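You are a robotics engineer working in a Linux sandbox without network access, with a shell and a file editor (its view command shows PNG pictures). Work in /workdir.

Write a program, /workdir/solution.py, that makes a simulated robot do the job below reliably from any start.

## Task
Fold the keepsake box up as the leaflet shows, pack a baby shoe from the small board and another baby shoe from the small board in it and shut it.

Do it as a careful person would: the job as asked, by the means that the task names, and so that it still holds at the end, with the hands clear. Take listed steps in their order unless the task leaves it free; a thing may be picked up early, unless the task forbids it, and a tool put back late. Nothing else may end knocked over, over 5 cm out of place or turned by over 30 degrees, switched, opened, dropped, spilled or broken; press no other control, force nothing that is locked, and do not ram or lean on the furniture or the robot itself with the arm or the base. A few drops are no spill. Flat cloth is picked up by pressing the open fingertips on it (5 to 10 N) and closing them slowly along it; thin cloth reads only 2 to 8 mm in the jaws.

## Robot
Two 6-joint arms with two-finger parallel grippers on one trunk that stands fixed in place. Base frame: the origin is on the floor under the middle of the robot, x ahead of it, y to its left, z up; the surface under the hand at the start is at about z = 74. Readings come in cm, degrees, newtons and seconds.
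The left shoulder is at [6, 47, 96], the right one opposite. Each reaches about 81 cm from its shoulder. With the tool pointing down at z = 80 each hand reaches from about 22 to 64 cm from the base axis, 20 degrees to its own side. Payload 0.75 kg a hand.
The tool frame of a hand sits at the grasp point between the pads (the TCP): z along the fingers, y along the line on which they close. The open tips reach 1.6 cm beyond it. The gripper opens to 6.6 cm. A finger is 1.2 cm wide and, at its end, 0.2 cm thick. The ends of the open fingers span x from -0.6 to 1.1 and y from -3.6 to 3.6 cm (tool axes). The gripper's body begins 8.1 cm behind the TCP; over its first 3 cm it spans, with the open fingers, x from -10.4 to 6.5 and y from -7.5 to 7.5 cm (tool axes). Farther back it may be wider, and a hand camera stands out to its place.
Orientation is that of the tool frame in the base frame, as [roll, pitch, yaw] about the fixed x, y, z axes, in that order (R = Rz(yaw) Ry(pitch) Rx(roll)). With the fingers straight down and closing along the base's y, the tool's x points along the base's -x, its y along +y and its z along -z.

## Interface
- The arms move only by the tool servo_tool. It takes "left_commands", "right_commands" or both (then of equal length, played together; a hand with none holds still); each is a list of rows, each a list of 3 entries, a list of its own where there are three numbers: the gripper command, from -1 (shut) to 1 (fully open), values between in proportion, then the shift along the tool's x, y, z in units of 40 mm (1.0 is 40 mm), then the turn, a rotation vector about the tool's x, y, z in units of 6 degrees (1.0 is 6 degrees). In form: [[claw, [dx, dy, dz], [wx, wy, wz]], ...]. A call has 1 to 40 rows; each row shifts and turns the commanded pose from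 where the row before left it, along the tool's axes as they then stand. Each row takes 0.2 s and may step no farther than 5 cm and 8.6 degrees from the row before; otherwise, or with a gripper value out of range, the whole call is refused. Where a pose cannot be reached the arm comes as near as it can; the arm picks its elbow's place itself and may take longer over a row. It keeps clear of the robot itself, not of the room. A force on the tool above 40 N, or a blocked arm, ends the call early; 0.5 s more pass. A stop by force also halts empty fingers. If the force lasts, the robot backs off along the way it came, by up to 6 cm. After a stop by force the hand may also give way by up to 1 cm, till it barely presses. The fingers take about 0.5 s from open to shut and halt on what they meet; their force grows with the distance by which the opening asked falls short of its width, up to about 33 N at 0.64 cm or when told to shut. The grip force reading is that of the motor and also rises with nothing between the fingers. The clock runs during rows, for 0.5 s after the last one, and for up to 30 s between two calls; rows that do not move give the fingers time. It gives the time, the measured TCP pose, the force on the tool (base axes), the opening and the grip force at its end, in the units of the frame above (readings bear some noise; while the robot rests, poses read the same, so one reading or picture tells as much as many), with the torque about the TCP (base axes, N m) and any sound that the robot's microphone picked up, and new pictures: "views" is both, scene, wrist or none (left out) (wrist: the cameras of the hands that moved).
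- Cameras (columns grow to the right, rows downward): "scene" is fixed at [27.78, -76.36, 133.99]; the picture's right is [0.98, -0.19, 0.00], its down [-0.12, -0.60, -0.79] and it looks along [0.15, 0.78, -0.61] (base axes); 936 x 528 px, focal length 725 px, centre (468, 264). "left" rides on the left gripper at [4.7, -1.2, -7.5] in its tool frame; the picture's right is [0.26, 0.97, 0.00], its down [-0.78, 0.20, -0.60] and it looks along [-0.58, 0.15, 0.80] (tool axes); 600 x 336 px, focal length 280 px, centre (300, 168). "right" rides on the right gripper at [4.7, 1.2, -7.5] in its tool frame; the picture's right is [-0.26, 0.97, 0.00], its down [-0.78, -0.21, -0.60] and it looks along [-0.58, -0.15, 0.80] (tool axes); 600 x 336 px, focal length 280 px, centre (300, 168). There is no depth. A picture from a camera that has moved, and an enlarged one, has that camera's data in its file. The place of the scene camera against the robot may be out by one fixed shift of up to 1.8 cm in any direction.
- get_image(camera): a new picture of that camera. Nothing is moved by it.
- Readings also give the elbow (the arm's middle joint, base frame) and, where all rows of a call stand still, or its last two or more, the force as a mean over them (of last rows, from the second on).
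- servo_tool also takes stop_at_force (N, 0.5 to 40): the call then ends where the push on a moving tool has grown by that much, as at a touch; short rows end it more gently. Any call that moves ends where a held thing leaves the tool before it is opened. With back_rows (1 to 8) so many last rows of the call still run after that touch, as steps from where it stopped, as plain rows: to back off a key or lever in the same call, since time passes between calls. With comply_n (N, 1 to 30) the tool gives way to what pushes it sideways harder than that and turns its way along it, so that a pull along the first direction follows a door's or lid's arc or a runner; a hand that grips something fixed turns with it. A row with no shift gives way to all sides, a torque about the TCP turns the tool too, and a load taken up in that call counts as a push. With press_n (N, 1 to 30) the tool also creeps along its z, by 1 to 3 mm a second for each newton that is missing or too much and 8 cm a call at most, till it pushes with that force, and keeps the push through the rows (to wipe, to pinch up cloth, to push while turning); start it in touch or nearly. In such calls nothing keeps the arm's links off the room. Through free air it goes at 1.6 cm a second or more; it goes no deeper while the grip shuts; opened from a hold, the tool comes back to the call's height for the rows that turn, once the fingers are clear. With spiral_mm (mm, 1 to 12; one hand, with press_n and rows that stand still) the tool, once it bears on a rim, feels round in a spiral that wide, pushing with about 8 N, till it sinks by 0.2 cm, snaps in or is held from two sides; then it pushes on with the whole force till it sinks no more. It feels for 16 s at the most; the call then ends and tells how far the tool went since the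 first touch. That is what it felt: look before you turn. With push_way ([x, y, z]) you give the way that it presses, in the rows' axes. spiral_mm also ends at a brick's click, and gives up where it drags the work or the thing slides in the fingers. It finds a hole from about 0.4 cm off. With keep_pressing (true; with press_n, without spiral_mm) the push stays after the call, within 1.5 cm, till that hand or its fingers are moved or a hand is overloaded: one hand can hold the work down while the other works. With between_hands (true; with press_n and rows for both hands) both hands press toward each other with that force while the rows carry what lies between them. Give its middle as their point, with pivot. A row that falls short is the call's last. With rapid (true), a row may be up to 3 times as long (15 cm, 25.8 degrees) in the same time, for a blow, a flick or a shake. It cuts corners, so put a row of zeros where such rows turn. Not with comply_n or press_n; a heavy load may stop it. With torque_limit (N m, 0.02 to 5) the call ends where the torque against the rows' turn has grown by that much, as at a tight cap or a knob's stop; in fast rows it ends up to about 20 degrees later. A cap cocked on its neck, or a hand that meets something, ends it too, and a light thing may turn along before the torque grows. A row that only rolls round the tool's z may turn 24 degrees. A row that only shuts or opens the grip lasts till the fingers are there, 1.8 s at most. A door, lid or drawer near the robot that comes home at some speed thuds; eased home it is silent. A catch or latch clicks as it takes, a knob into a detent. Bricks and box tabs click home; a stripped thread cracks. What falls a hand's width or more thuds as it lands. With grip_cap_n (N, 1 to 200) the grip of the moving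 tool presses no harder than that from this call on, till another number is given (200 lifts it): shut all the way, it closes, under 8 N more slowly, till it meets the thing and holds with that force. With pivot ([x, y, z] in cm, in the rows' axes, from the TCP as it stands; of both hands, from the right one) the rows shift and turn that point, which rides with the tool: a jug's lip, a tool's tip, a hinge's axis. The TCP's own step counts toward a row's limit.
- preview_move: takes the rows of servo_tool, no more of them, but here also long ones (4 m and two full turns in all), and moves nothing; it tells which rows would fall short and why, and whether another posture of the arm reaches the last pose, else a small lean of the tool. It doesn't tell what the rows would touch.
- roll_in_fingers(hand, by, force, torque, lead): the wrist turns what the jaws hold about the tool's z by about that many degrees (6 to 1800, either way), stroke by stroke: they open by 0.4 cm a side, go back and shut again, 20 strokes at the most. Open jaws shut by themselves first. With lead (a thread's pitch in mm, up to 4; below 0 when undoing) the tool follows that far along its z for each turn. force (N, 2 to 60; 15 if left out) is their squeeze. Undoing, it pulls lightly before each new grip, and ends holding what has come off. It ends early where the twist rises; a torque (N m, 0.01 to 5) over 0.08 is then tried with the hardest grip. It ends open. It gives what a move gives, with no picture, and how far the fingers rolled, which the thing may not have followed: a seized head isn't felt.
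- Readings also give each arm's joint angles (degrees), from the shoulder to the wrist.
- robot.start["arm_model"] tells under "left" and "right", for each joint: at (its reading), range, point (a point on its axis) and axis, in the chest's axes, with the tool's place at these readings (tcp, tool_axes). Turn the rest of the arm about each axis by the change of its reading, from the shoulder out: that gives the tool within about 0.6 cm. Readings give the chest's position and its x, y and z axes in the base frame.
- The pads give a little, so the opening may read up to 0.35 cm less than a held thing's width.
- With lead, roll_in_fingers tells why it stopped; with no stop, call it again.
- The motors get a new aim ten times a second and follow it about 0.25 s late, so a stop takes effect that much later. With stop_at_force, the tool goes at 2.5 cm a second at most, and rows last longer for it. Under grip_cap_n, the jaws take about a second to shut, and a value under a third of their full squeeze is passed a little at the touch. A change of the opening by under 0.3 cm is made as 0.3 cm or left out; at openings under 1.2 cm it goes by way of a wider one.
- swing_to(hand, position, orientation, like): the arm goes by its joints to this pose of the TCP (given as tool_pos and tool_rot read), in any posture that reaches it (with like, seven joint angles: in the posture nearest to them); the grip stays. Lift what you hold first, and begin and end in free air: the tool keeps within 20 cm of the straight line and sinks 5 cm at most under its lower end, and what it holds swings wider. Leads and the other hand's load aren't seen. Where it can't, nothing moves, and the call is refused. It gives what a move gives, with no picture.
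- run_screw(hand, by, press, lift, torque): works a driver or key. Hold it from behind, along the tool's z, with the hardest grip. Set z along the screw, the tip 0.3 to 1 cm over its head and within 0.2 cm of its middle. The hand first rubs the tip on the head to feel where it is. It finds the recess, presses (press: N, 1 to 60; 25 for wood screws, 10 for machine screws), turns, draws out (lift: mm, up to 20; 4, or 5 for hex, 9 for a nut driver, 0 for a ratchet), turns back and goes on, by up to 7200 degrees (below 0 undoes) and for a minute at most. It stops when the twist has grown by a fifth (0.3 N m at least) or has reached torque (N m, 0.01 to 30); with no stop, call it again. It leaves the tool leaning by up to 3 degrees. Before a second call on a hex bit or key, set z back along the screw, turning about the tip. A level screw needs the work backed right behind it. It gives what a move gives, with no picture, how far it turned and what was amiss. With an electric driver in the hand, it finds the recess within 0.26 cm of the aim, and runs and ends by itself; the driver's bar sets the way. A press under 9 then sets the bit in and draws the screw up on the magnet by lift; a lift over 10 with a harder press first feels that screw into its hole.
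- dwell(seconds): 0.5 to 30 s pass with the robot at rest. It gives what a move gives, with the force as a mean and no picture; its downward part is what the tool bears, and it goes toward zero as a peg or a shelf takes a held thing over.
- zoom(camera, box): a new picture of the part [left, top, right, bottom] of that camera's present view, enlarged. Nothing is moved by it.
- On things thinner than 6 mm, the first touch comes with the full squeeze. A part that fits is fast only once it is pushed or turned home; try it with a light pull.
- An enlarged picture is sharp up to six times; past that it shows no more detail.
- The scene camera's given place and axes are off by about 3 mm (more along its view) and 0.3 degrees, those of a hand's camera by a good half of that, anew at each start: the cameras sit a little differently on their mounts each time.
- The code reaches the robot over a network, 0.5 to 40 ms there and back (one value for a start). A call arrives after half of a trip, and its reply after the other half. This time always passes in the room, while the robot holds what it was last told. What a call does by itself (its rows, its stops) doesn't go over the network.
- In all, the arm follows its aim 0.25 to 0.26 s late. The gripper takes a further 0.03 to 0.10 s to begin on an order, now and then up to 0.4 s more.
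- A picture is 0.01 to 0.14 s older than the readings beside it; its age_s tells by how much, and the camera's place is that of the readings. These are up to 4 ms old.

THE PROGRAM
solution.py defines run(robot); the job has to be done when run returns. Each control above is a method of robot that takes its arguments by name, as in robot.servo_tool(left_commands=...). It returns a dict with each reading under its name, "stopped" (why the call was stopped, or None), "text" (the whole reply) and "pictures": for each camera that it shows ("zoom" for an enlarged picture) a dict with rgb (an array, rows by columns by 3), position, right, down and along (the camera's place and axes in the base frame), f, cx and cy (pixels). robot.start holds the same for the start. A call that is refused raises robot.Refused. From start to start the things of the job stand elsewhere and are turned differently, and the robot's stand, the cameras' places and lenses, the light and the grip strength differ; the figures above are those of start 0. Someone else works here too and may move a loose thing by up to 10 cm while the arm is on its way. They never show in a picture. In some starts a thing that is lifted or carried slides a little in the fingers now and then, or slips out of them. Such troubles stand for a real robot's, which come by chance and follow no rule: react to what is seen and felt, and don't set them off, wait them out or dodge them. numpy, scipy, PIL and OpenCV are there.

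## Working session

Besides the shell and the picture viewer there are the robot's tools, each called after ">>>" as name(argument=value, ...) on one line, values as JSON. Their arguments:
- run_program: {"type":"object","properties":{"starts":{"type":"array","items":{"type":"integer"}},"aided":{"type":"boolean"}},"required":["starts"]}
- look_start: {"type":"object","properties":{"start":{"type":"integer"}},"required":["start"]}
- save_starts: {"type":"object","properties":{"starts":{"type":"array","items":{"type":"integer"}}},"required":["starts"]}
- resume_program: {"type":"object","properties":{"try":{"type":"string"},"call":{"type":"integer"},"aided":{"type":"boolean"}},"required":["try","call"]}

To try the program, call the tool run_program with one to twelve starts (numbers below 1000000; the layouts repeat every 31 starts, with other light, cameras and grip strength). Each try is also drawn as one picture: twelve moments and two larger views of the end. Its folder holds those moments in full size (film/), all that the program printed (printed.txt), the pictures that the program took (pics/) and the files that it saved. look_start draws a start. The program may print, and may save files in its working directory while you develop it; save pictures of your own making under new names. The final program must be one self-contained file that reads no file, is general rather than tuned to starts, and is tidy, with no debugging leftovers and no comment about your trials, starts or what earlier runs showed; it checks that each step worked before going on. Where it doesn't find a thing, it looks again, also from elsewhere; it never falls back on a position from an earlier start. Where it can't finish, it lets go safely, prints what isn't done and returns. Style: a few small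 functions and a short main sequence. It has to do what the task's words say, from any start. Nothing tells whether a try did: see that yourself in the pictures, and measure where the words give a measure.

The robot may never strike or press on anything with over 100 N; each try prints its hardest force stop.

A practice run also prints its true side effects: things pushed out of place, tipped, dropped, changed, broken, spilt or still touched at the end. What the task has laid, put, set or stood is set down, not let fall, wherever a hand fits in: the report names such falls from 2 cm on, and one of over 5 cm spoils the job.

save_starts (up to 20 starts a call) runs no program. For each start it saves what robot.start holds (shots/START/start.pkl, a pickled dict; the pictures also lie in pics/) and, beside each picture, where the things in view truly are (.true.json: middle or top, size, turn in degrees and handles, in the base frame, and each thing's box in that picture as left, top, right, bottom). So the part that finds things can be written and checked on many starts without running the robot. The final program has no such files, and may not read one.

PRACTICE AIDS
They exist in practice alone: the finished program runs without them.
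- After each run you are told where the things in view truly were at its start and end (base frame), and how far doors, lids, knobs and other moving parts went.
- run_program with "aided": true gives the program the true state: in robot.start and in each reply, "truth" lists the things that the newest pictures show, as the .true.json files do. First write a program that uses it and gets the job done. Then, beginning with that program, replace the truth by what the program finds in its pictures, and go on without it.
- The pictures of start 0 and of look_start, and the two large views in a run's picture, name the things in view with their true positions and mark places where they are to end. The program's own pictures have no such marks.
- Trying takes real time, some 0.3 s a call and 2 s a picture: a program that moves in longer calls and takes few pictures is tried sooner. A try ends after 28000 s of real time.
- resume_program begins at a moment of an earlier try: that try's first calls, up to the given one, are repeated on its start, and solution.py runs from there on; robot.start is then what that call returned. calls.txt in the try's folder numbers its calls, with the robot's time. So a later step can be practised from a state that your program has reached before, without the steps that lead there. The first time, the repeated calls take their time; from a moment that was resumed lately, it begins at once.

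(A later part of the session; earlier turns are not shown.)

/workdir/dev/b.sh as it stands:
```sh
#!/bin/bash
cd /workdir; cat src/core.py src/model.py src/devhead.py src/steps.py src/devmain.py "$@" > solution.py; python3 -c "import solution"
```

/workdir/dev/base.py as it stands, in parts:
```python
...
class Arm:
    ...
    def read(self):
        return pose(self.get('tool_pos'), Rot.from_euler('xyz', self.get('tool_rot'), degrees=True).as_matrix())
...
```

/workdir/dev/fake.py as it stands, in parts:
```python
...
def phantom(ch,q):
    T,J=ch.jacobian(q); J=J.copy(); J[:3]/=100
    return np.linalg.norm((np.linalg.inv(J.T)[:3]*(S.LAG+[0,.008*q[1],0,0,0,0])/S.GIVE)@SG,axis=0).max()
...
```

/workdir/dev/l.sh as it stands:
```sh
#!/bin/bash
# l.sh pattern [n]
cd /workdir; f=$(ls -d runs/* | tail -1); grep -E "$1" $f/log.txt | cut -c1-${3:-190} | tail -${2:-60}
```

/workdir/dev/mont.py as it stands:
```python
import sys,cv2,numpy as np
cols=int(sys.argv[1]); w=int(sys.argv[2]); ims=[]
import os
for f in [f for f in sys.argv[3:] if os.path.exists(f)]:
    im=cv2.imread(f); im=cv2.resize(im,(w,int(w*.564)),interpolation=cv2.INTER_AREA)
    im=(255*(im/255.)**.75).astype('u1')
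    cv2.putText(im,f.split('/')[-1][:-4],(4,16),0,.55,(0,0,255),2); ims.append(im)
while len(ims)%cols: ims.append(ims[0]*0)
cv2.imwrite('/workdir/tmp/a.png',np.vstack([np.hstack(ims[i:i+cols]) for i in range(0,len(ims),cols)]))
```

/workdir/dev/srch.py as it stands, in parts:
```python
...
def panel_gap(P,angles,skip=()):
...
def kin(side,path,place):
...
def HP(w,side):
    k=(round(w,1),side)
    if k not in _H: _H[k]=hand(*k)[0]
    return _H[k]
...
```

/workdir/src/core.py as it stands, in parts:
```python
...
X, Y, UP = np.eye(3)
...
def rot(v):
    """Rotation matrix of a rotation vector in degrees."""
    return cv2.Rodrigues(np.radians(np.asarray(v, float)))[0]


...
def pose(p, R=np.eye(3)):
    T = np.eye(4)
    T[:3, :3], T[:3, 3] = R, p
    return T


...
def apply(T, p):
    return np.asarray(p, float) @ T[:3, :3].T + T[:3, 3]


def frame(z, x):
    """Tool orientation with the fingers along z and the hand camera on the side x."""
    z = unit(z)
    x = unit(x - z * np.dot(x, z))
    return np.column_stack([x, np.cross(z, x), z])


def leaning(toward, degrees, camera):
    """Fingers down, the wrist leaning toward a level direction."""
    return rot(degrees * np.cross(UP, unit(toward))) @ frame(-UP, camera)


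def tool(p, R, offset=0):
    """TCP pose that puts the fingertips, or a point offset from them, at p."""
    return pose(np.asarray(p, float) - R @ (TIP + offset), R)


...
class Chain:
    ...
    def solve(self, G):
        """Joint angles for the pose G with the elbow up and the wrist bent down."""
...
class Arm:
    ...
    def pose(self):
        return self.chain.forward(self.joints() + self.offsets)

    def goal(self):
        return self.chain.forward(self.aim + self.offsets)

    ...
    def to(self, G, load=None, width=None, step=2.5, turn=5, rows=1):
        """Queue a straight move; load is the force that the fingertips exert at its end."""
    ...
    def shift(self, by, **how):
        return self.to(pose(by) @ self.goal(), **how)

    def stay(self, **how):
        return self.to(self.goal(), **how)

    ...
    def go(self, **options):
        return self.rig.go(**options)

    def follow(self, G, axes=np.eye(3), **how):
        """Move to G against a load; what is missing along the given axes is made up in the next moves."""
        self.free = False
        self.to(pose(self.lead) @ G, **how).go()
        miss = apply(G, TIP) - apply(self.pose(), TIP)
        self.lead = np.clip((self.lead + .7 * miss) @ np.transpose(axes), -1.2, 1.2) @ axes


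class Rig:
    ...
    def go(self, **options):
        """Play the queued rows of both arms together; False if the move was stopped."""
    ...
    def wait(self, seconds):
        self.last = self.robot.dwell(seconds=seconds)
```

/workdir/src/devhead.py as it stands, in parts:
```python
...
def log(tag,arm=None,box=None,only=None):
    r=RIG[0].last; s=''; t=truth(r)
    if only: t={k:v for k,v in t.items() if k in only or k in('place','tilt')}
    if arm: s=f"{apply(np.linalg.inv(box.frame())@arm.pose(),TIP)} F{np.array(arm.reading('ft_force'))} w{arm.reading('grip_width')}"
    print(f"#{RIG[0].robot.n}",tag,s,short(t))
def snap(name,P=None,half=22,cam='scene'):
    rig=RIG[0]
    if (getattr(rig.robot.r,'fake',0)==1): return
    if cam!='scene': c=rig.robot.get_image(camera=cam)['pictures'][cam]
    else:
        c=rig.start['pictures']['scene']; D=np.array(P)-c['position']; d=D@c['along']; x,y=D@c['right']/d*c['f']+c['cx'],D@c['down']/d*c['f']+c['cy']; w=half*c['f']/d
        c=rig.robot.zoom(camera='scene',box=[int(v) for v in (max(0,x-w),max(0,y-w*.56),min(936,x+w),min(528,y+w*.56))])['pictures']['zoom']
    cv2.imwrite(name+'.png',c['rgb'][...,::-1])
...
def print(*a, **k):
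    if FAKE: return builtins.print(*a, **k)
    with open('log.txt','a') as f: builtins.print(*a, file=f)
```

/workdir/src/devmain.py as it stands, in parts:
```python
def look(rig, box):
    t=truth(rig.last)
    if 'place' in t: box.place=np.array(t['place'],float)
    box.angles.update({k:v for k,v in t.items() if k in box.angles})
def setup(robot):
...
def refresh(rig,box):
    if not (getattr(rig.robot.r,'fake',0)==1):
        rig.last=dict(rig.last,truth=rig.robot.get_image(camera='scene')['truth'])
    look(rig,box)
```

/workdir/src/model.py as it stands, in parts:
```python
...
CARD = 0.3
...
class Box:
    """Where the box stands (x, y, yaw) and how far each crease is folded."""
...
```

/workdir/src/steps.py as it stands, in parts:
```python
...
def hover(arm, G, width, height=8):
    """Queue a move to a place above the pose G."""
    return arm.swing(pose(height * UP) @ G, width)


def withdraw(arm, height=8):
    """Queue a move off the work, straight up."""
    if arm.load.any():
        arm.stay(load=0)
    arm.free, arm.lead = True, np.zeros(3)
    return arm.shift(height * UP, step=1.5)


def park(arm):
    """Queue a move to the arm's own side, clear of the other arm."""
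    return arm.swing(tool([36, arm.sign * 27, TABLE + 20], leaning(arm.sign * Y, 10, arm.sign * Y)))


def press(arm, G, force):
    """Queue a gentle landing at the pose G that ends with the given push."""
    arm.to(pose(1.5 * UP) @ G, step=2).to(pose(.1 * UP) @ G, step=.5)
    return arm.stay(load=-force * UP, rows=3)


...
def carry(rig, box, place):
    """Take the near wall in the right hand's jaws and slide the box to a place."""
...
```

```bash
cd /workdir; dev/l.sh "." 70 150
```

```text
#2 held [-8.2 -0.5  3.6] F[-0.5 -1.   3.9] w0.19 nw=90 nbe=87 nfe=90 inner=99 top=80 front=90 fbe=83 fw=89 [34.7, -9.8, 1.0]
#3 carried [-7.3 -0.2  3.6] F[-0.9 -4.7  5. ] w0.19 tilt=1 nw=90 nbe=87 nfe=90 inner=99 top=80 front=90 fbe=83 fw=89 [33.9, 7.4, 0.0]
#4 placed  top=80 front=90 inner=99 nfe=90 fw=89 nw=90 [33.9, 7.4, 0.0]
#7 down [ 10.2 -23.    0.3] F[-3.9 -4.3 13.1] w6.5  [34.0, 7.2, 0.0]
#8 push [  9.6 -23.    0.3] F[8.3 0.7 9.4] w6.61  [34.0, 7.2, 0.0]
#28 arc3 lead0.23 r-0.18 g0.20 [  9.  -22.3   1.2] F[10.4  1.6 -2.9] w6.61 fwg=10 [34.1, 7.2, -1.0]
#32 arc21 lead0.49 r-0.08 g0.45 [  8.6 -22.4   2.7] F[ 7.   0.9 -2.9] w6.61 fwg=27 [34.1, 7.2, -1.0]
#34 arc35 lead0.37 r-0.07 g0.54 [  8.  -22.4   3.6] F[ 7.8  0.8 -3.3] w6.61 fwg=40 [34.1, 7.2, -1.0]
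#36 arc55 lead0.25 r-0.02 g0.53 [  7.1 -22.3   4.4] F[ 6.4  2.1 -1.5] w6.61 fwg=56 [34.1, 7.2, -1.0]
#39 arc90 lead-0.25 r-0.07 g0.53 [  4.6 -23.2   4.2] F[ 5.5  3.5 -2.1] w6.61 fwg=88 [34.1, 7.2, -1.0]
#46 arc160 lead-1.20 r0.40 g0.53 [  0.5 -23.9   1.9] F[-2.1 -0.6  4.1] w6.57 fwg=168 [34.1, 7.2, -1.0]
#47 hold lead-1.20 [  0.8 -23.9   1.8] F[-2.8 -2.5  3.1] w6.57 fwg=168 [34.1, 7.2, -1.0]
#48 hold lead-1.20 [  0.9 -23.9   1.8] F[-2.9 -0.5  2.6] w6.57 fwg=168 [34.1, 7.2, -1.0]
#49 hold lead-1.20 [  1.  -23.9   1.8] F[-3.1 -0.8  2.9] w6.57 fwg=168 [34.1, 7.2, -1.0]
#50 hold lead-1.20 [  1.  -23.9   1.8] F[-0.1  0.9  1.4] w6.57 fwg=167 [34.1, 7.2, -1.0]
#51 rest [  5.  -23.8  12.4] F[ 0.5 -0.3 -1.8] w6.57 fwg=100 [34.1, 7.2, -1.0]
#55 held [-8.2 -0.4  2.6] F[-0.2 -2.5  3.2] w0.19 nw=90 nbe=87 nfe=90 inner=98 top=81 front=90 fbe=83 fw=89 [34.0, 7.3, -1.0]
#56 carried [-7.9 -0.2  3.7] F[ 1.1  2.4 -2.1] w0.19 tilt=1 nw=90 nbe=87 nfe=90 inner=98 top=81 front=90 fbe=83 fw=89 [32.7, 5.6, 21.0]
#57 placed  top=81 front=90 inner=98 fwg=100 nfe=90 fw=89 nbe=87 [32.7, 5.7, 21.0]
#60 down [-10.1 -23.    0.3] F[-0.3 -0.5  2. ] w6.57  [32.8, 5.3, 21.0]
#61 push [ -8.9 -23.1   0.4] F[-8.4 -4.4 -2.4] w6.61 nwg=2 [32.9, 5.4, 22.0]
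#81 arc3 lead0.13 r-0.15 g0.20 [ -9.  -22.4   1.2] F[-9.1 -5.4  0.3] w6.61 nwg=13 [33.0, 5.5, 23.0]
#85 arc21 lead0.14 r-0.12 g0.50 [ -8.5 -22.5   2.7] F[-2.9 -2.4 -3.1] w6.61 nwg=30 [33.0, 5.5, 23.0]
#87 arc35 lead-0.10 r-0.16 g0.66 [ -7.8 -22.4   3.7] F[-6.2 -5.2 -0.6] w6.61 nwg=44 [33.0, 5.5, 23.0]
#89 arc55 lead-0.28 r-0.21 g0.76 [ -6.7 -22.2   4.2] F[-4.8 -1.8 -1.5] w6.61 nwg=61 [33.0, 5.5, 23.0]
#92 arc90 lead-0.08 r0.12 g0.76 [ -4.8 -23.    4.4] F[-5.4 -1.5  0.1] w6.61 nwg=88 [33.0, 5.5, 23.0]
#99 arc160 lead-0.38 r-0.21 g0.76 [ -1.3 -23.7   2.2] F[0.7 2.1 5. ] w6.57 nwg=159 [33.0, 5.5, 23.0]
#100 hold lead-0.49 [ -1.4 -23.8   2.1] F[-3.  -0.4  1.1] w6.57 nwg=158 [33.0, 5.5, 23.0]
#101 hold lead-0.54 [ -1.4 -23.8   2.2] F[-4.2 -1.7  2.4] w6.61 nwg=157 [33.0, 5.5, 23.0]
#102 hold lead-0.69 [ -1.3 -23.9   2.1] F[-4.6 -1.3  2.6] w6.61 nwg=159 [33.0, 5.5, 23.0]
#103 hold lead-0.73 [ -1.1 -23.9   2.3] F[-1.4 -0.2 -0.1] w6.61 nwg=157 [33.0, 5.5, 23.0]
#104 rest [ -5.  -23.6  12.6] F[ 0.7  0.2 -2.1] w6.57 nwg=94 [33.0, 5.5, 23.0]
#107 held [-8.3 -0.3  2.8] F[-1.1 -1.8  4.8] w0.19 nw=90 nbe=87 nfe=90 inner=98 top=81 front=90 fbe=83 fw=89 nwg=94 [32.7, 5.5, 24.0]
#108 carried [-7.7 -0.   3.7] F[-0.5 -2.6  0.6] w0.19 tilt=1 nw=90 nbe=87 nfe=90 inner=98 top=81 front=90 fbe=83 fw=89 nwg=94 [32.4, 6.8, 8.0]
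#109 placed  top=81 front=90 inner=98 nwg=94 fwg=100 nfe=90 fw=89 nw=90 [32.4, 6.9, 8.0]
#112 down [  0.2 -31.2   0.3] F[-0.4 -1.7  5.5] w6.57  [32.5, 6.6, 8.0]
#113 push [  0.2 -30.5   0.4] F[-1.5 -9.4 -1.7] w6.61 flap=1 [32.5, 6.6, 8.0]
#133 arc3 lead0.18 r-0.04 g0.20 [ -0.5 -30.1   1.2] F[-1.9 -8.5 -0.5] w6.61 flap=12 [32.5, 6.6, 8.0]
#137 arc21 lead-0.01 r-0.08 g0.48 [ -0.5 -29.6   2.7] F[ 2.7 -3.4 -2.5] w6.61 flap=30 [32.5, 6.6, 8.0]
#139 arc35 lead-0.12 r-0.16 g0.65 [ -0.4 -29.    3.5] F[ 0.6 -4.  -1.9] w6.61 flap=43 [32.5, 6.6, 8.0]
#141 arc55 lead-0.25 r-0.24 g0.72 [ -0.4 -28.1   4.2] F[ 4.5  0.1 -3.8] w6.35 flap=58 [32.5, 6.6, 8.0]
#144 arc90 lead-0.18 r0.03 g0.72 [ -0.4 -27.1   4.6] F[ 2.5 -1.7 -1.4] w4.22 flap=89 [32.5, 6.6, 8.0]
#152 arc172 lead-0.69 r-0.21 g0.72 [ -1.2 -24.3   1.6] F[0.2 1.2 4. ] w2.93 flap=171 [32.5, 6.7, 8.0]
#153 hold lead-0.74 [ -1.3 -24.4   1.6] F[-1.2 -0.8  1.5] w2.96 flap=170 [32.5, 6.7, 8.0]
#154 hold lead-0.76 [ -1.2 -24.3   1.7] F[-1.6 -1.4 -0.6] w2.96 flap=169 [32.5, 6.7, 8.0]
#155 hold lead-0.75 [ -1.2 -24.3   1.7] F[-0.5 -1.3 -0.4] w2.96 flap=168 [32.5, 6.7, 8.0]
#156 hold lead-0.71 [ -1.1 -24.1   1.8] F[-0.3 -1.1  2.2] w2.96 flap=168 [32.5, 6.7, 8.0]
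#157 rest [ -0.6 -27.   12.7] F[-0.2  0.1 -2.4] w3.95 flap=99 [32.5, 6.7, 8.0]
#160 EDGES  flap=99 top=81 front=90 inner=98 nwg=94 fwg=100 nfe=90 fw=89 nw=90 [32.5, 6.7, 8.0]
```

View /workdir/runs/052_start0/film.png

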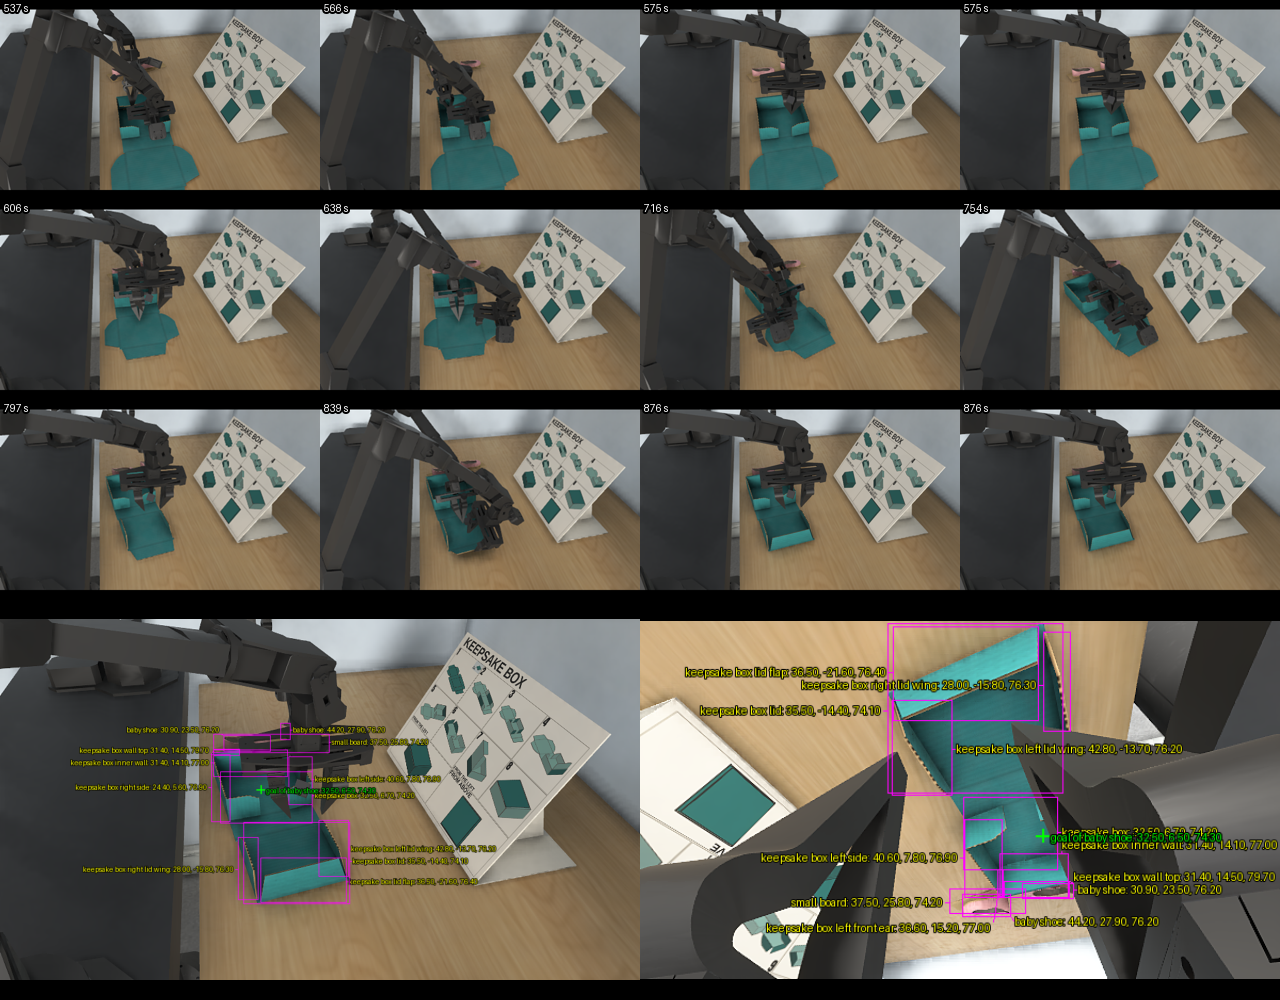

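```bash
cd /workdir; cat >> src/steps.py <<'EOF'


LID = ['back', 'lid', 'flap', 'far wing', 'near wing', 'far wall', 'near wall', 'far back ear', 'near back ear', 'tilt']


def swung(box, angle):
    """Set the back wall and the lid for a total turn of the lid."""
    back = min(angle, 88)
    box.angles.update(back=back, lid=angle - back)


def shut_lid(rig, box):
    left, right = rig.arms
    ACT = ['flap', 'lid', 'top', 'inner', 'front']
    carry(rig, box, [35, -5, 0])
    B = box.frame()
    along, outward = B[:3, 0], B[:3, 1]
    G = tool(apply(B, [0, 7.3, 5.9]), leaning(outward, 35, -outward))
    press(hover(left, G, 0), G, 8).go(); log('hold', left, box, LID)
    grip = tool([0, -31, CARD / 2], frame(Y, X))
    G = box.frame('flap') @ grip
    hover(right, G, 4, 6).to(G, step=1.5).stay(width=0, rows=6).go(); log('clamp', right, box, LID)
    right.free = False
    for angle in (15, 30, 45, 60):
        for a in np.linspace(angle - 10, angle, 3):
            swung(box, a)
            right.to(box.frame('flap') @ grip)
        right.go(); log(f'lift{angle}', right, box, LID)
    rig.wait(4)
    for a in np.linspace(55, 30, 6):
        swung(box, a)
        right.to(box.frame('flap') @ grip)
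    right.stay(width=4, rows=3).go(); log('open', right, box, LID)
    right.shift(-6 * right.goal()[:3, 2]).go(); look(rig, box); log('rest', right, box, LID)
    start = box.angles['back']

    def behind(angle, clear=0):
        swung(box, angle)
        spot = np.interp(angle, [30, 90], [-27.8, -26.8])
        R = leaning(-outward, np.interp(angle, [30, 90, 180], [40, 25, 25]), along)
        return tool(apply(box.frame('lid'), [0, spot, -.2 - clear]), R)

    G = pose(-3 * outward) @ behind(start, 1.5)
    hover(right, G, 0, 9).to(G).to(behind(start, 1)).go(); log('behind', right, box, LID)
    for a0, a1 in zip([start, 45, 60, 90, 120], [45, 60, 90, 120, 135]):
        for a in np.linspace(a0, a1, 5)[1:]:
            right.to(behind(a), step=1.5)
        right.go(); log(f'push{a1}', right, box, LID)
    left.stay(load=0).shift(2 * UP + 1 * outward).shift(6 * outward + 2 * UP); park(left).go(); log('left off', right, box, LID)
    for a in (142, 149, 155, 160, 164, 168, 172, 176, 180):
        right.follow(behind(a), [UP], load=-2 * UP, step=.7); log(f'push{a}', right, box, LID)
        if a in (155, 164, 172): snap(f's{a}', apply(B, [0, 3, 6]), 18)
    right.stay(load=-8 * UP, rows=3).go(); log('press', right, box, LID)
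    rig.wait(8); log('press', right, box, LID)
    park(withdraw(right)).go(); refresh(rig, box); log('shut', None, box, LID)
    rig.wait(10); refresh(rig, box); log('shut', None, box, LID); snap('end', apply(B, [0, 3, 6]), 18)
EOF
cat > src/x5.py <<'EOF'
TRAY={'far wall':90,'near wall':90,'far front ear':90,'near front ear':90,'far back ear':88,'near back ear':88,'front':90,'top':80,'inner':99}
def run(robot):
    rig,box=setup(robot); refresh(rig,box)
    box.angles.update(TRAY); box.angles.update({'far wing':100,'near wing':94,'flap':99})
    if FAKE:
        box.place=np.array([32.5,6.7,8.]); park(rig.left); park(rig.right).go()
    shut_lid(rig,box)
EOF
dev/b.sh src/x5.py && python3 dev/fake.py; tail -1 runs/052_start0/calls.txt
```

```text
calls 16 time 67.80000000000001 #17 push45 [  0.6 -21.9  14.6] F[0. 0. 0.] w0.3  None
418 875.7 s get_image!! 2 carry:637<shut_lid:669 right finger-1 near stand x=18.9 z=82.6
FAIL the right hand cannot reach [ 35. -24.  92.] ['shut_lid:701', 'to:184']
```

```bash
cd /workdir; cat > tmp/s1.py <<'EOF'
import sys; sys.path.insert(0,'/workdir/dev')
from srch import *
print(CH['right'].limits)
box=Box([0,0,0]); box.angles.update(TRAY); box.angles.update({'far wing':100,'near wing':94,'flap':99})
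for side,leans in ((0,(30,15,20)),(0,(40,25,25)),(12,(30,20,25)),(20,(30,20,25))):
  for cam in (X,-X,Y,-Y):
    path=[]
    for a in (30,45,60,75,90,105,120,135,150,165,180):
        S.swung(box,a); spot=np.interp(a,[30,90],[-27.8,-26.8])
        R=rot(np.interp(a,[30,90],[side,0])*Y)@leaning(-Y,np.interp(a,[30,90,180],leans),cam)
        path.append((tool(apply(box.frame('lid'),[0,spot,-.2]),R),0,dict(box.angles)))
    for place in ((35,-5,0),(38,-5,0)):
        print(side,leans,cam,place,kin('right',path,place))
    print([panel_gap(apply(G,HP(w,'right'))[HP(w,'right')[:,2]<-1],a)[0] for G,w,a in path])
EOF
python3 tmp/s1.py
```

```text
[[-175. -104.    2. -175. -105. -175.]
 [ 175.   70.  178.  175.  126.  175.]]
0 (30, 15, 20) [1. 0. 0.] (35, -5, 0) {'ph': 21, 'pitch': 43, 'spin': 175, 'stand': 33, 'leaf': 17, 'miss': 17}
0 (30, 15, 20) [1. 0. 0.] (38, -5, 0) {'ph': 23, 'pitch': 46, 'spin': 175, 'stand': 36, 'leaf': 14, 'miss': 16}
[1.0, 1.3, 1.4, 1.2, 1.3, 1.5, 1.9, 9, 9, 9, 9]
0 (30, 15, 20) [-1. -0. -0.] (35, -5, 0) {'ph': 22, 'pitch': 44, 'spin': 45, 'stand': 33, 'leaf': 12, 'miss': 0}
0 (30, 15, 20) [-1. -0. -0.] (38, -5, 0) {'ph': 24, 'pitch': 47, 'spin': 43, 'stand': 36, 'leaf': 9, 'miss': 0}
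[1.0, 1.3, 1.4, 1.2, 1.3, 1.5, 1.9, 9, 9, 9, 9]
0 (30, 15, 20) [0. 1. 0.] (35, -5, 0) {'ph': 21, 'pitch': 43, 'spin': 135, 'stand': 32, 'leaf': 16, 'miss': 0}
0 (30, 15, 20) [0. 1. 0.] (38, -5, 0) {'ph': 23, 'pitch': 46, 'spin': 133, 'stand': 35, 'leaf': 13, 'miss': 0}
[1.1, 1.3, 1.4, 1.2, 1.2, 1.5, 1.9, 9, 9, 9, 9]
0 (30, 15, 20) [-0. -1. -0.] (35, -5, 0) {'ph': 22, 'pitch': 44, 'spin': 112, 'stand': 32, 'leaf': 16, 'miss': 0}
0 (30, 15, 20) [-0. -1. -0.] (38, -5, 0) {'ph': 24, 'pitch': 46, 'spin': 110, 'stand': 35, 'leaf': 13, 'miss': 0}
[1.1, 1.3, 1.4, 1.2, 1.2, 1.5, 1.9, 9, 9, 9, 9]
0 (40, 25, 25) [1. 0. 0.] (35, -5, 0) {'ph': 20, 'pitch': 38, 'spin': 175, 'stand': 32, 'leaf': 16, 'miss': 14}
0 (40, 25, 25) [1. 0. 0.] (38, -5, 0) {'ph': 22, 'pitch': 41, 'spin': 175, 'stand': 35, 'leaf': 13, 'miss': 13}
[1.5, 1.7, 1.5, 1.5, 1.4, 1.7, 2.2, 9, 9, 9, 9]
0 (40, 25, 25) [-1. -0. -0.] (35, -5, 0) {'ph': 21, 'pitch': 39, 'spin': 39, 'stand': 32, 'leaf': 12, 'miss': 0}
0 (40, 25, 25) [-1. -0. -0.] (38, -5, 0) {'ph': 22, 'pitch': 42, 'spin': 36, 'stand': 36, 'leaf': 9, 'miss': 0}
[1.5, 1.7, 1.5, 1.5, 1.4, 1.7, 2.2, 9, 9, 9, 9]
0 (40, 25, 25) [0. 1. 0.] (35, -5, 0) {'ph': 20, 'pitch': 38, 'spin': 127, 'stand': 32, 'leaf': 15, 'miss': 0}
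0 (40, 25, 25) [0. 1. 0.] (38, -5, 0) {'ph': 22, 'pitch': 41, 'spin': 125, 'stand': 35, 'leaf': 12, 'miss': 0}
[1.5, 1.7, 1.5, 1.4, 1.4, 1.7, 2.2, 9, 9, 9, 9]
0 (40, 25, 25) [-0. -1. -0.] (35, -5, 0) {'ph': 21, 'pitch': 39, 'spin': 128, 'stand': 32, 'leaf': 15, 'miss': 0}
0 (40, 25, 25) [-0. -1. -0.] (38, -5, 0) {'ph': 22, 'pitch': 42, 'spin': 126, 'stand': 35, 'leaf': 12, 'miss': 0}
[1.5, 1.7, 1.5, 1.4, 1.4, 1.7, 2.2, 9, 9, 9, 9]
12 (30, 20, 25) [1. 0. 0.] (35, -5, 0) {'ph': 20, 'pitch': 38, 'spin': 175, 'stand': 32, 'leaf': 16, 'miss': 15}
12 (30, 20, 25) [1. 0. 0.] (38, -5, 0) {'ph': 22, 'pitch': 41, 'spin': 175, 'stand': 35, 'leaf': 13, 'miss': 14}
[0.8, 1.1, 1.2, 1.2, 1.4, 1.6, 2.1, 9, 9, 9, 9]
12 (30, 20, 25) [-1. -0. -0.] (35, -5, 0) {'ph': 21, 'pitch': 39, 'spin': 40, 'stand': 32, 'leaf': 12, 'miss': 0}
12 (30, 20, 25) [-1. -0. -0.] (38, -5, 0) {'ph': 22, 'pitch': 42, 'spin': 38, 'stand': 36, 'leaf': 9, 'miss': 0}
[0.8, 1.1, 1.2, 1.2, 1.4, 1.6, 2.1, 9, 9, 9, 9]
12 (30, 20, 25) [0. 1. 0.] (35, -5, 0) {'ph': 20, 'pitch': 38, 'spin': 129, 'stand': 32, 'leaf': 15, 'miss': 0}
12 (30, 20, 25) [0. 1. 0.] (38, -5, 0) {'ph': 22, 'pitch': 41, 'spin': 127, 'stand': 35, 'leaf': 12, 'miss': 0}
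[0.8, 1.1, 1.2, 1.2, 1.3, 1.6, 2.1, 9, 9, 9, 9]
12 (30, 20, 25) [-0. -1. -0.] (35, -5, 0) {'ph': 21, 'pitch': 39, 'spin': 102, 'stand': 32, 'leaf': 15, 'miss': 0}
12 (30, 20, 25) [-0. -1. -0.] (38, -5, 0) {'ph': 22, 'pitch': 42, 'spin': 101, 'stand': 35, 'leaf': 12, 'miss': 0}
[0.8, 1.1, 1.2, 1.2, 1.3, 1.6, 2.1, 9, 9, 9, 9]
20 (30, 20, 25) [1. 0. 0.] (35, -5, 0) {'ph': 20, 'pitch': 38, 'spin': 175, 'stand': 32, 'leaf': 16, 'miss': 15}
20 (30, 20, 25) [1. 0. 0.] (38, -5, 0) {'ph': 22, 'pitch': 41, 'spin': 175, 'stand': 35, 'leaf': 13, 'miss': 14}
[0.6, 0.9, 1.1, 1.2, 1.4, 1.6, 2.1, 9, 9, 9, 9]
20 (30, 20, 25) [-1. -0. -0.] (35, -5, 0) {'ph': 21, 'pitch': 39, 'spin': 40, 'stand': 32, 'leaf': 12, 'miss': 0}
20 (30, 20, 25) [-1. -0. -0.] (38, -5, 0) {'ph': 22, 'pitch': 42, 'spin': 38, 'stand': 36, 'leaf': 9, 'miss': 0}
[0.5, 0.9, 1.1, 1.2, 1.4, 1.6, 2.1, 9, 9, 9, 9]
20 (30, 20, 25) [0. 1. 0.] (35, -5, 0) {'ph': 20, 'pitch': 38, 'spin': 129, 'stand': 32, 'leaf': 15, 'miss': 0}
20 (30, 20, 25) [0. 1. 0.] (38, -5, 0) {'ph': 22, 'pitch': 41, 'spin': 127, 'stand': 35, 'leaf': 12, 'miss': 0}
[0.6, 0.9, 1.1, 1.1, 1.3, 1.6, 2.1, 9, 9, 9, 9]
20 (30, 20, 25) [-0. -1. -0.] (35, -5, 0) {'ph': 21, 'pitch': 39, 'spin': 97, 'stand': 32, 'leaf': 15, 'miss': 0}
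20 (30, 20, 25) [-0. -1. -0.] (38, -5, 0) {'ph': 22, 'pitch': 42, 'spin': 96, 'stand': 35, 'leaf': 12, 'miss': 0}
[0.5, 0.9, 1.1, 1.1, 1.3, 1.6, 2.1, 9, 9, 9, 9]
```

```bash
cd /workdir; sed -i 's/\[40, 25, 25\]), along)/[40, 25, 25]), -along)/; s/frame(Y, X))/frame(Y, -X))/' src/steps.py; dev/b.sh src/x5.py && python3 dev/fake.py
```

```text
calls 31 time 106.70000000000002 #34 shut   None!! 2 carry:637<shut_lid:669 right finger-1 near stand x=18.9 z=82.6
```

>>> resume_program(try="052_start0", call=418, aided=true)

```text
start 0: the program crashed; ended at 917 s after 10 calls; force stops 0; side effects: keepsake roll is still touched; keepsake flap is still touched; picture: runs/053_start0/film.png
truly, at the start (base frame, cm): keepsake box middle [41.0, -1.6, 74.1], turned -171.0 degrees; baby shoe middle [44.2, 27.9, 76.2], turned -68.0 degrees; keepsake box inside top [41.0, -1.8, 74.3], turned -171.0 degrees; baby shoe middle [30.9, 23.5, 76.2], turned -73.0 degrees; keepsake box right side middle [30.2, -3.4, 74.1], turned to -0.0 degrees (shut 90.0, open 0.0); keepsake box right back ear middle [32.0, -14.0, 74.1], turned to 0.0 degrees (shut 90.0, open 0.0); keepsake box back wall middle [42.8, -12.4, 74.1], turned to -0.0 degrees (shut 90.0, open 0.0); keepsake box right front ear middle [28.5, 7.2, 74.1], turned to -0.0 degrees (shut 90.0, open 0.0); keepsake box right lid wing middle [34.9, -24.6, 74.1], turned to 0.0 degrees (shut 90.0, open 0.0); keepsake box lid middle [44.5, -22.6, 74.1], turned to 0.0 degrees (shut 90.0, open 0.0); keepsake box front wall middle [39.2, 9.2, 74.1], turned to -0.0 degrees (shut 90.0, open 0.0); keepsake box left side middle [51.8, 0.2, 74.1], turned to -0.0 degrees (shut 90.0, open 0.0); keepsake box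 left back ear middle [53.5, -10.4, 74.1], turned to 0.0 degrees (shut 90.0, open 0.0); keepsake box wall top middle [38.7, 12.2, 74.1], turned to -0.0 degrees (shut 90.0, open 0.0); small board middle [37.5, 25.8, 74.2], turned -71.0 degrees; keepsake box inner wall middle [38.2, 15.2, 74.1], turned to -0.0 degrees (shut 90.0, open 0.0)
truly, at the end (base frame, cm): keepsake box middle [35.3, -4.3, 74.3], turned -180.0 degrees; baby shoe middle [44.2, 27.9, 76.2], turned -68.0 degrees; keepsake box inside top [35.3, -4.4, 74.4], turned -180.0 degrees; baby shoe middle [30.9, 23.5, 76.2], turned -73.0 degrees; keepsake box lid flap middle [35.5, -25.5, 90.0], turned to 96.9 degrees (shut 90.0, open 0.0); keepsake box wall top middle [35.3, 3.6, 79.7], turned to 80.9 degrees (shut 90.0, open 0.0); keepsake box front wall middle [35.3, 3.9, 76.9], turned to 89.9 degrees (shut 90.0, open 0.0); keepsake box inner wall middle [35.3, 3.2, 77.0], turned to 98.2 degrees (shut 90.0, open 0.0); keepsake box right front ear middle [30.1, 3.6, 76.9], turned to 89.6 degrees (shut 90.0, open 0.0); keepsake box left front ear middle [40.6, 3.7, 77.0], turned to 89.7 degrees (shut 90.0, open 0.0); keepsake box lid middle [35.5, -22.2, 83.0], turned to 14.2 degrees (shut 90.0, open 0.0); keepsake box left lid wing middle [42.8, -20.8, 84.7], turned to 99.5 degrees (shut 90.0, open 0.0); keepsake box right lid wing middle [27.9, -20.9, 84.7], turned to 93.7 degrees (shut 90.0, open 0.0); keepsake box right side middle [27.2, -4.3, 77.0], turned to 89.9 degrees (shut 90.0, open 0.0); keepsake box left side middle [43.5, -4.2, 77.0], turned to 88.9 degrees (shut 90.0, open 0.0); keepsake box back wall middle [35.4, -14.7, 75.9], turned to 32.2 degrees (shut 90.0, open 0.0)
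truly, parts that move: keepsake box right side turns from 90 (shut) to 0 (open) degrees: -0 at the start, -0 to 90.3 on the way, 89.9 at the end; keepsake box right back ear turns from 90 (shut) to 0 (open) degrees: 0 at the start, 0 to 87.2 on the way, 87 at the end; keepsake box back wall turns from 90 (shut) to 0 (open) degrees: -0 at the start, -0.9 to 32.2 on the way, 32.2 at the end; keepsake box right front ear turns from 90 (shut) to 0 (open) degrees: -0 at the start, -0 to 89.6 on the way, 89.6 at the end; keepsake box right lid wing turns from 90 (shut) to 0 (open) degrees: 0 at the start, 0 to 159.4 on the way, 93.7 at the end; keepsake box lid turns from 90 (shut) to 0 (open) degrees: 0 at the start, -0.1 to 14.2 on the way, 14.2 at the end; keepsake box front wall turns from 90 (shut) to 0 (open) degrees: -0 at the start, -0 to 90.5 on the way, 89.9 at the end; keepsake box left side turns from 90 (shut) to 0 (open) degrees: -0 at the start, -0 to 89.1 on the way, 88.9 at the end
Traceback (most recent call last):
  File "solution.py", line 735, in run
    shut_lid(rig,box)
    ~~~~~~~~^^^^^^^^^
  File "solution.py", line 681, in shut_lid
    right.to(box.frame('flap') @ grip)
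    ~~~~~~~~^^^^^^^^^^^^^^^^^^^^^^^^^^
  File "solution.py", line 184, in to
    raise Failure(f'the {self.side} hand cannot reach {np.round(G[:3, 3])}')
<run_path>.Failure: the right hand cannot reach [ 36. -19.  93.]
```

```bash
cd /workdir; dev/l.sh "." 70 190; cat > tmp/s1.py <<'EOF'
import sys; sys.path.insert(0,'/workdir/dev')
from srch import *
box=Box([35,-4.5,0]); box.angles.update(TRAY); box.angles.update({'far wing':100,'near wing':94,'flap':99})
for a in (0,15,30,45,55,60):
    S.swung(box,a); T=box.frame('flap')@tool([0,-31,.15],frame(Y,-X)); q,m=CH['right'].solve(T); print(a,q.round(),m,phantom(CH['right'],q))
EOF
python3 tmp/s1.py
```

```text
#2 held [-8.1 -0.6  3. ] F[-0.6 -0.3  2.4] w0.19 nw=90 nbe=87 inner=98 top=81 front=90 fbe=83 fw=89 nwg=94 fwg=100 [32.6, 6.8, 9.0]
#3 carried [-7.9  0.1  3.8] F[ 1.5  3.  -2.3] w0.19 tilt=1 nw=90 nbe=87 inner=98 top=81 front=90 fbe=83 fw=89 nwg=94 fwg=100 [35.3, -4.2, 0.0]
#4 placed  flap=99 fwg=100 nwg=94 fbe=83 nbe=87 top=81 front=90 inner=98 fw=89 [35.3, -4.2, 0.0]
#6 hold [-0.3  7.5  6.1] F[ 0.5  0.7 13.7] w0.0 nw=90 fw=89 nbe=87 fbe=83 flap=99 fwg=100 nwg=94 [35.3, -4.2, 0.0]
#7 clamp [ -0.  -28.6   2.2] F[ 0.7 -1.5 10.4] w0.19 flap=101 fwg=100 nwg=94 nw=90 fw=89 nbe=87 fbe=83 [35.3, -4.2, 0.0]
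#8 lift15 [  0.1 -27.5   7.4] F[-3.6 -2.5  0.5] w0.19 tilt=1 flap=98 lid=7 fwg=100 nwg=94 nw=90 fw=89 back=8 nbe=87 fbe=83 [35.3, -4.2, 0.0]
#9 lift30 [  0.1 -25.1  12.2] F[-2.3 -2.1  0.4] w0.19 tilt=1 flap=97 lid=13 fwg=100 nwg=94 nw=90 fw=89 back=18 nbe=87 fbe=83 [35.3, -4.3, 0.0]
#10 lift45 [  0.1 -21.6  15.9] F[-1.6 -4.1  0.9] w0.19 tilt=1 flap=97 lid=14 fwg=100 nwg=94 nw=90 fw=89 back=32 nbe=87 fbe=84 [35.3, -4.3, 0.0]
0 [ 30.  21. 123. -12.  41.  40.] 0.00018705865572599123 15.593026745224236
15 [ 39.  21. 113. -21.  63.  51.] 3.104079372207025e-05 15.629828380764378
30 [ 47.  26. 100. -26.  85.  56.] 0.0002904686254510125 17.19289829126398
45 [ 53.  35.  83. -31. 107.  56.] 4.3304762527895946e-05 20.931375858921026
55 [ 56.  44.  70. -36. 121.  54.] 0.0013012690374338831 25.941287116710345
60 [ 57.  49.  62. -39. 126.  51.] 0.41664548375390964 30.16604648146197
```

```bash
cd /workdir; python3 - <<'EOF'
s=open('src/steps.py').read()
s=s.replace("for angle in (15, 30, 45, 60):\n        for a in np.linspace(angle - 10, angle, 3):","for angle in (26, 52):\n        for a in np.linspace(angle - 22, angle, 6):")
s=s.replace("np.linspace(55, 30, 6)","np.linspace(48, 26, 6)")
s=s.replace("""    back = min(angle, 88)
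""","""    back = min(max(.55 * angle, angle - 14), 88)
""")
s=s.replace("start = box.angles['back']","start = box.angles['back'] + box.angles['lid']")
open('src/steps.py','w').write(s)
EOF
dev/b.sh src/x5.py && python3 dev/fake.py
```

```text
calls 29 time 103.10000000000002 #32 shut   None!! 2 carry:637<shut_lid:669 right finger-1 near stand x=18.9 z=82.6
```

>>> resume_program(try="052_start0", call=418, aided=true)

```text
start 0: the program ran to its end; ended at 981 s after 38 calls; force stops 0; side effects: none; picture: runs/054_start0/film.png
truly, at the start (base frame, cm): keepsake box middle [41.0, -1.6, 74.1], turned -171.0 degrees; baby shoe middle [44.2, 27.9, 76.2], turned -68.0 degrees; keepsake box inside top [41.0, -1.8, 74.3], turned -171.0 degrees; baby shoe middle [30.9, 23.5, 76.2], turned -73.0 degrees; keepsake box right side middle [30.2, -3.4, 74.1], turned to -0.0 degrees (shut 90.0, open 0.0); keepsake box right back ear middle [32.0, -14.0, 74.1], turned to 0.0 degrees (shut 90.0, open 0.0); keepsake box back wall middle [42.8, -12.4, 74.1], turned to -0.0 degrees (shut 90.0, open 0.0); keepsake box right front ear middle [28.5, 7.2, 74.1], turned to -0.0 degrees (shut 90.0, open 0.0); keepsake box right lid wing middle [34.9, -24.6, 74.1], turned to 0.0 degrees (shut 90.0, open 0.0); keepsake box lid middle [44.5, -22.6, 74.1], turned to 0.0 degrees (shut 90.0, open 0.0); keepsake box front wall middle [39.2, 9.2, 74.1], turned to -0.0 degrees (shut 90.0, open 0.0); keepsake box left side middle [51.8, 0.2, 74.1], turned to -0.0 degrees (shut 90.0, open 0.0); keepsake box left back ear middle [53.5, -10.4, 74.1], turned to 0.0 degrees (shut 90.0, open 0.0); keepsake box wall top middle [38.7, 12.2, 74.1], turned to -0.0 degrees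 (shut 90.0, open 0.0); small board middle [37.5, 25.8, 74.2], turned -71.0 degrees; keepsake box inner wall middle [38.2, 15.2, 74.1], turned to -0.0 degrees (shut 90.0, open 0.0)
truly, at the end (base frame, cm): keepsake box middle [35.2, -3.3, 74.1], turned -179.0 degrees; baby shoe middle [44.2, 27.9, 76.2], turned -68.0 degrees; baby shoe middle [30.9, 23.5, 76.2], turned -73.0 degrees; small board middle [37.5, 25.8, 74.2], turned -71.0 degrees; keepsake box lid middle [35.3, -6.3, 84.5], turned to 58.1 degrees (shut 90.0, open 0.0); keepsake box back wall middle [35.4, -11.8, 76.9], turned to 82.0 degrees (shut 90.0, open 0.0); keepsake box left back ear middle [40.6, -11.1, 76.9], turned to 89.1 degrees (shut 90.0, open 0.0); keepsake box right back ear middle [30.1, -11.2, 76.9], turned to 89.2 degrees (shut 90.0, open 0.0); keepsake box left lid wing middle [42.6, -4.6, 83.1], turned to 99.4 degrees (shut 90.0, open 0.0); keepsake box right lid wing middle [27.7, -4.8, 83.1], turned to 93.6 degrees (shut 90.0, open 0.0); keepsake box lid flap middle [35.2, 0.7, 87.4], turned to 99.0 degrees (shut 90.0, open 0.0); keepsake box wall top middle [35.1, 4.6, 79.7], turned to 81.2 degrees (shut 90.0, open 0.0); keepsake box front wall middle [35.1, 4.9, 76.9], turned to 89.6 degrees (shut 90.0, open 0.0); keepsake box right front ear middle [29.9, 4.5, 76.9], turned to 89.6 degrees (shut 90.0, open 0.0); keepsake box left side middle [43.4, -3.2, 76.9], turned to 89.5 degrees (shut 90.0, open 0.0); keepsake box right side middle [27.1, -3.4, 76.9], turned to 89.9 degrees (shut 90.0, open 0.0)
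truly, parts that move: keepsake box right side turns from 90 (shut) to 0 (open) degrees: -0 at the start, -0 to 90.1 on the way, 89.9 at the end; keepsake box right back ear turns from 90 (shut) to 0 (open) degrees: 0 at the start, 0 to 90 on the way, 89.2 at the end; keepsake box back wall turns from 90 (shut) to 0 (open) degrees: -0 at the start, -0.1 to 90.4 on the way, 82 at the end; keepsake box right front ear turns from 90 (shut) to 0 (open) degrees: -0 at the start, -0 to 89.6 on the way, 89.6 at the end; keepsake box right lid wing turns from 90 (shut) to 0 (open) degrees: 0 at the start, 0 to 93.7 on the way, 93.6 at the end; keepsake box lid turns from 90 (shut) to 0 (open) degrees: 0 at the start, -0.1 to 92.4 on the way, 58.1 at the end; keepsake box front wall turns from 90 (shut) to 0 (open) degrees: -0 at the start, -0 to 90.5 on the way, 89.6 at the end; keepsake box left side turns from 90 (shut) to 0 (open) degrees: -0 at the start, -0 to 89.6 on the way, 89.5 at the end
```

```bash
cd /workdir; dev/l.sh "." 70 190; python3 dev/mont.py 2 640 runs/054_start0/s155.png runs/054_start0/s164.png runs/054_start0/s172.png runs/054_start0/end.png
```

```text
#2 held [-8.  -0.7  3.1] F[-1.6 -1.6  2.7] w0.19 nw=90 nbe=87 inner=98 top=81 front=90 fbe=83 ffe=90 fw=89 nwg=94 [32.6, 6.8, 9.0]
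#3 carried [-8.1  0.1  3.8] F[ 1.5  3.  -2.3] w0.19 tilt=2 nw=90 nbe=87 inner=98 top=81 front=90 fbe=83 ffe=90 fw=89 nwg=94 [35.1, -4.1, 0.0]
#4 placed  flap=99 fwg=100 nwg=94 fbe=83 nbe=87 top=81 front=90 inner=98 fw=89 [35.1, -4.0, 0.0]
#6 hold [-0.2  7.6  6. ] F[ 0.2  1.  14.5] w0.0 nw=90 fw=89 nbe=87 fbe=83 flap=99 fwg=100 nwg=94 [35.1, -4.1, 0.0]
#7 clamp [ -0.2 -28.7   2.1] F[ 0.5 -2.2 10.1] w0.19 flap=101 fwg=100 nwg=94 nw=90 fw=89 nbe=87 [35.1, -4.1, 0.0]
#8 lift26 [  0.1 -26.3   9.8] F[-1.5 -4.5  0.4] w0.19 flap=99 lid=13 fwg=100 nwg=94 nw=90 fw=89 back=13 nbe=87 [35.2, -4.1, 0.0]
#9 lift52 [  0.2 -20.4  16.5] F[-2.8 -3.7  0.5] w0.19 flap=99 lid=16 fwg=100 nwg=94 nw=90 fw=89 back=36 nbe=87 [35.2, -4.1, 0.0]
#11 open [ -0.1 -26.1  10. ] F[ 1.2  1.5 -0.9] w3.99 flap=100 lid=2 fwg=99 nwg=94 nw=90 fw=89 back=10 nbe=87 [35.2, -4.1, 0.0]
#12 rest [  0.1 -22.5  14.8] F[ 0.6 -0.7 -2.1] w3.99 flap=100 nw=90 fw=89 fwg=99 lid=2 nwg=94 nbe=87 fbe=84 [35.2, -4.1, 0.0]
#13 behind [  0.6 -28.4   3.8] F[-0.7 -9.8 -0.2] w0.0 flap=100 lid=2 fwg=99 nwg=94 nw=90 fw=89 nbe=87 fbe=84 [35.3, -4.0, 1.0]
#14 push45 [  0.4 -23.2  12.8] F[ 0.1 -1.5 -1.6] w0.0 flap=99 lid=14 fwg=99 nwg=94 nw=90 fw=89 nbe=87 fbe=84 [35.3, -3.9, 1.0]
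#15 push60 [  0.2 -19.3  16. ] F[ 0.7 -2.1 -0.4] w0.0 flap=99 lid=17 fwg=99 nwg=94 nw=90 fw=89 nbe=87 fbe=86 [35.3, -3.9, 1.0]
#16 push90 [  0.1 -10.   18.7] F[-2.5 -2.4 -0.5] w0.0 flap=99 lid=15 fwg=99 nwg=94 nw=90 fw=89 back=74 nbe=89 [35.3, -3.9, 1.0]
#17 push120 [ 0.2 -2.3 17.2] F[-2.6 -3.9  0.9] w0.0 flap=99 lid=27 fwg=99 nwg=94 nw=90 fw=89 back=90 fbe=90 [35.3, -3.9, 1.0]
#18 push135 [ 0.2  0.4 15.3] F[-2.6 -2.4  1.8] w0.0 flap=99 lid=42 fwg=99 nwg=94 nw=90 fw=89 back=90 fbe=90 [35.3, -3.9, 1.0]
#19 left off [ 0.3  0.6 15.2] F[-1.3 -2.1  1. ] w0.0 flap=99 lid=42 fwg=99 nwg=94 back=90 fw=89 nw=90 fbe=90 nbe=90 [35.4, -3.7, 1.0]
#20 push142 [ 0.2  1.5 13.9] F[-1.5 -2.6  1. ] w0.0 flap=99 lid=49 fwg=99 nwg=94 fw=89 nw=90 back=90 fbe=90 [35.4, -3.7, 1.0]
#21 push149 [ 0.2  2.4 12.7] F[-1.6 -2.7  0.5] w0.0 flap=99 lid=56 fwg=99 nwg=94 fw=89 nw=90 back=90 fbe=90 [35.4, -3.6, 1.0]
#22 push155 [ 0.2  3.2 11.5] F[-1.7 -2.9  0.4] w0.0 flap=99 lid=62 fwg=99 nwg=94 fw=89 nw=90 back=90 fbe=90 [35.3, -3.6, 1.0]
#24 push160 [ 0.1  3.7 10.4] F[-1.6 -3.3  1.1] w0.0 lid=68 flap=99 fwg=99 nwg=94 fw=89 nw=90 back=90 [35.3, -3.5, 1.0]
#25 push164 [0.1 3.9 9.6] F[-1.6 -3.2  1.4] w0.0 lid=72 flap=99 fwg=99 nwg=94 fw=89 nw=90 back=90 [35.3, -3.4, 1.0]
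#27 push168 [0.2 4.2 8.8] F[-0.7 -1.7  1. ] w0.0 lid=76 flap=99 fwg=99 nwg=94 fw=89 nw=90 back=90 [35.3, -3.4, 1.0]
#28 push172 [0.2 4.4 7.7] F[-2.  -2.5  1.5] w0.0 lid=81 flap=99 fwg=99 nwg=94 fw=89 nw=90 back=90 [35.3, -3.4, 1.0]
#30 push176 [0.2 4.5 7. ] F[-1.4 -1.7  1.8] w0.0 lid=84 flap=99 fwg=99 nwg=94 fw=89 nw=90 back=90 [35.3, -3.4, 1.0]
#31 push180 [0.1 4.5 5.9] F[ 0.7 -0.1  0.9] w0.0 lid=90 flap=99 fwg=99 nwg=94 fw=89 nw=90 back=90 [35.3, -3.4, 1.0]
#32 press [-0.1  4.3  5.4] F[0.8 1.1 5.1] w0.0 lid=92 flap=99 fwg=99 fw=90 nwg=94 nw=90 back=90 [35.2, -3.6, 1.0]
#33 press [-0.1  4.3  5.3] F[ 0.6 -0.5  7. ] w0.0 lid=92 flap=100 fwg=99 fw=90 nwg=94 nw=90 back=90 [35.2, -3.6, 1.0]
#35 shut  lid=58 back=82 fbe=89 nbe=89 fwg=99 nwg=94 flap=99 [35.2, -3.3, 1.0]
#37 shut  lid=58 back=82 fbe=89 nbe=89 fwg=99 nwg=94 flap=99 [35.2, -3.3, 1.0]
```

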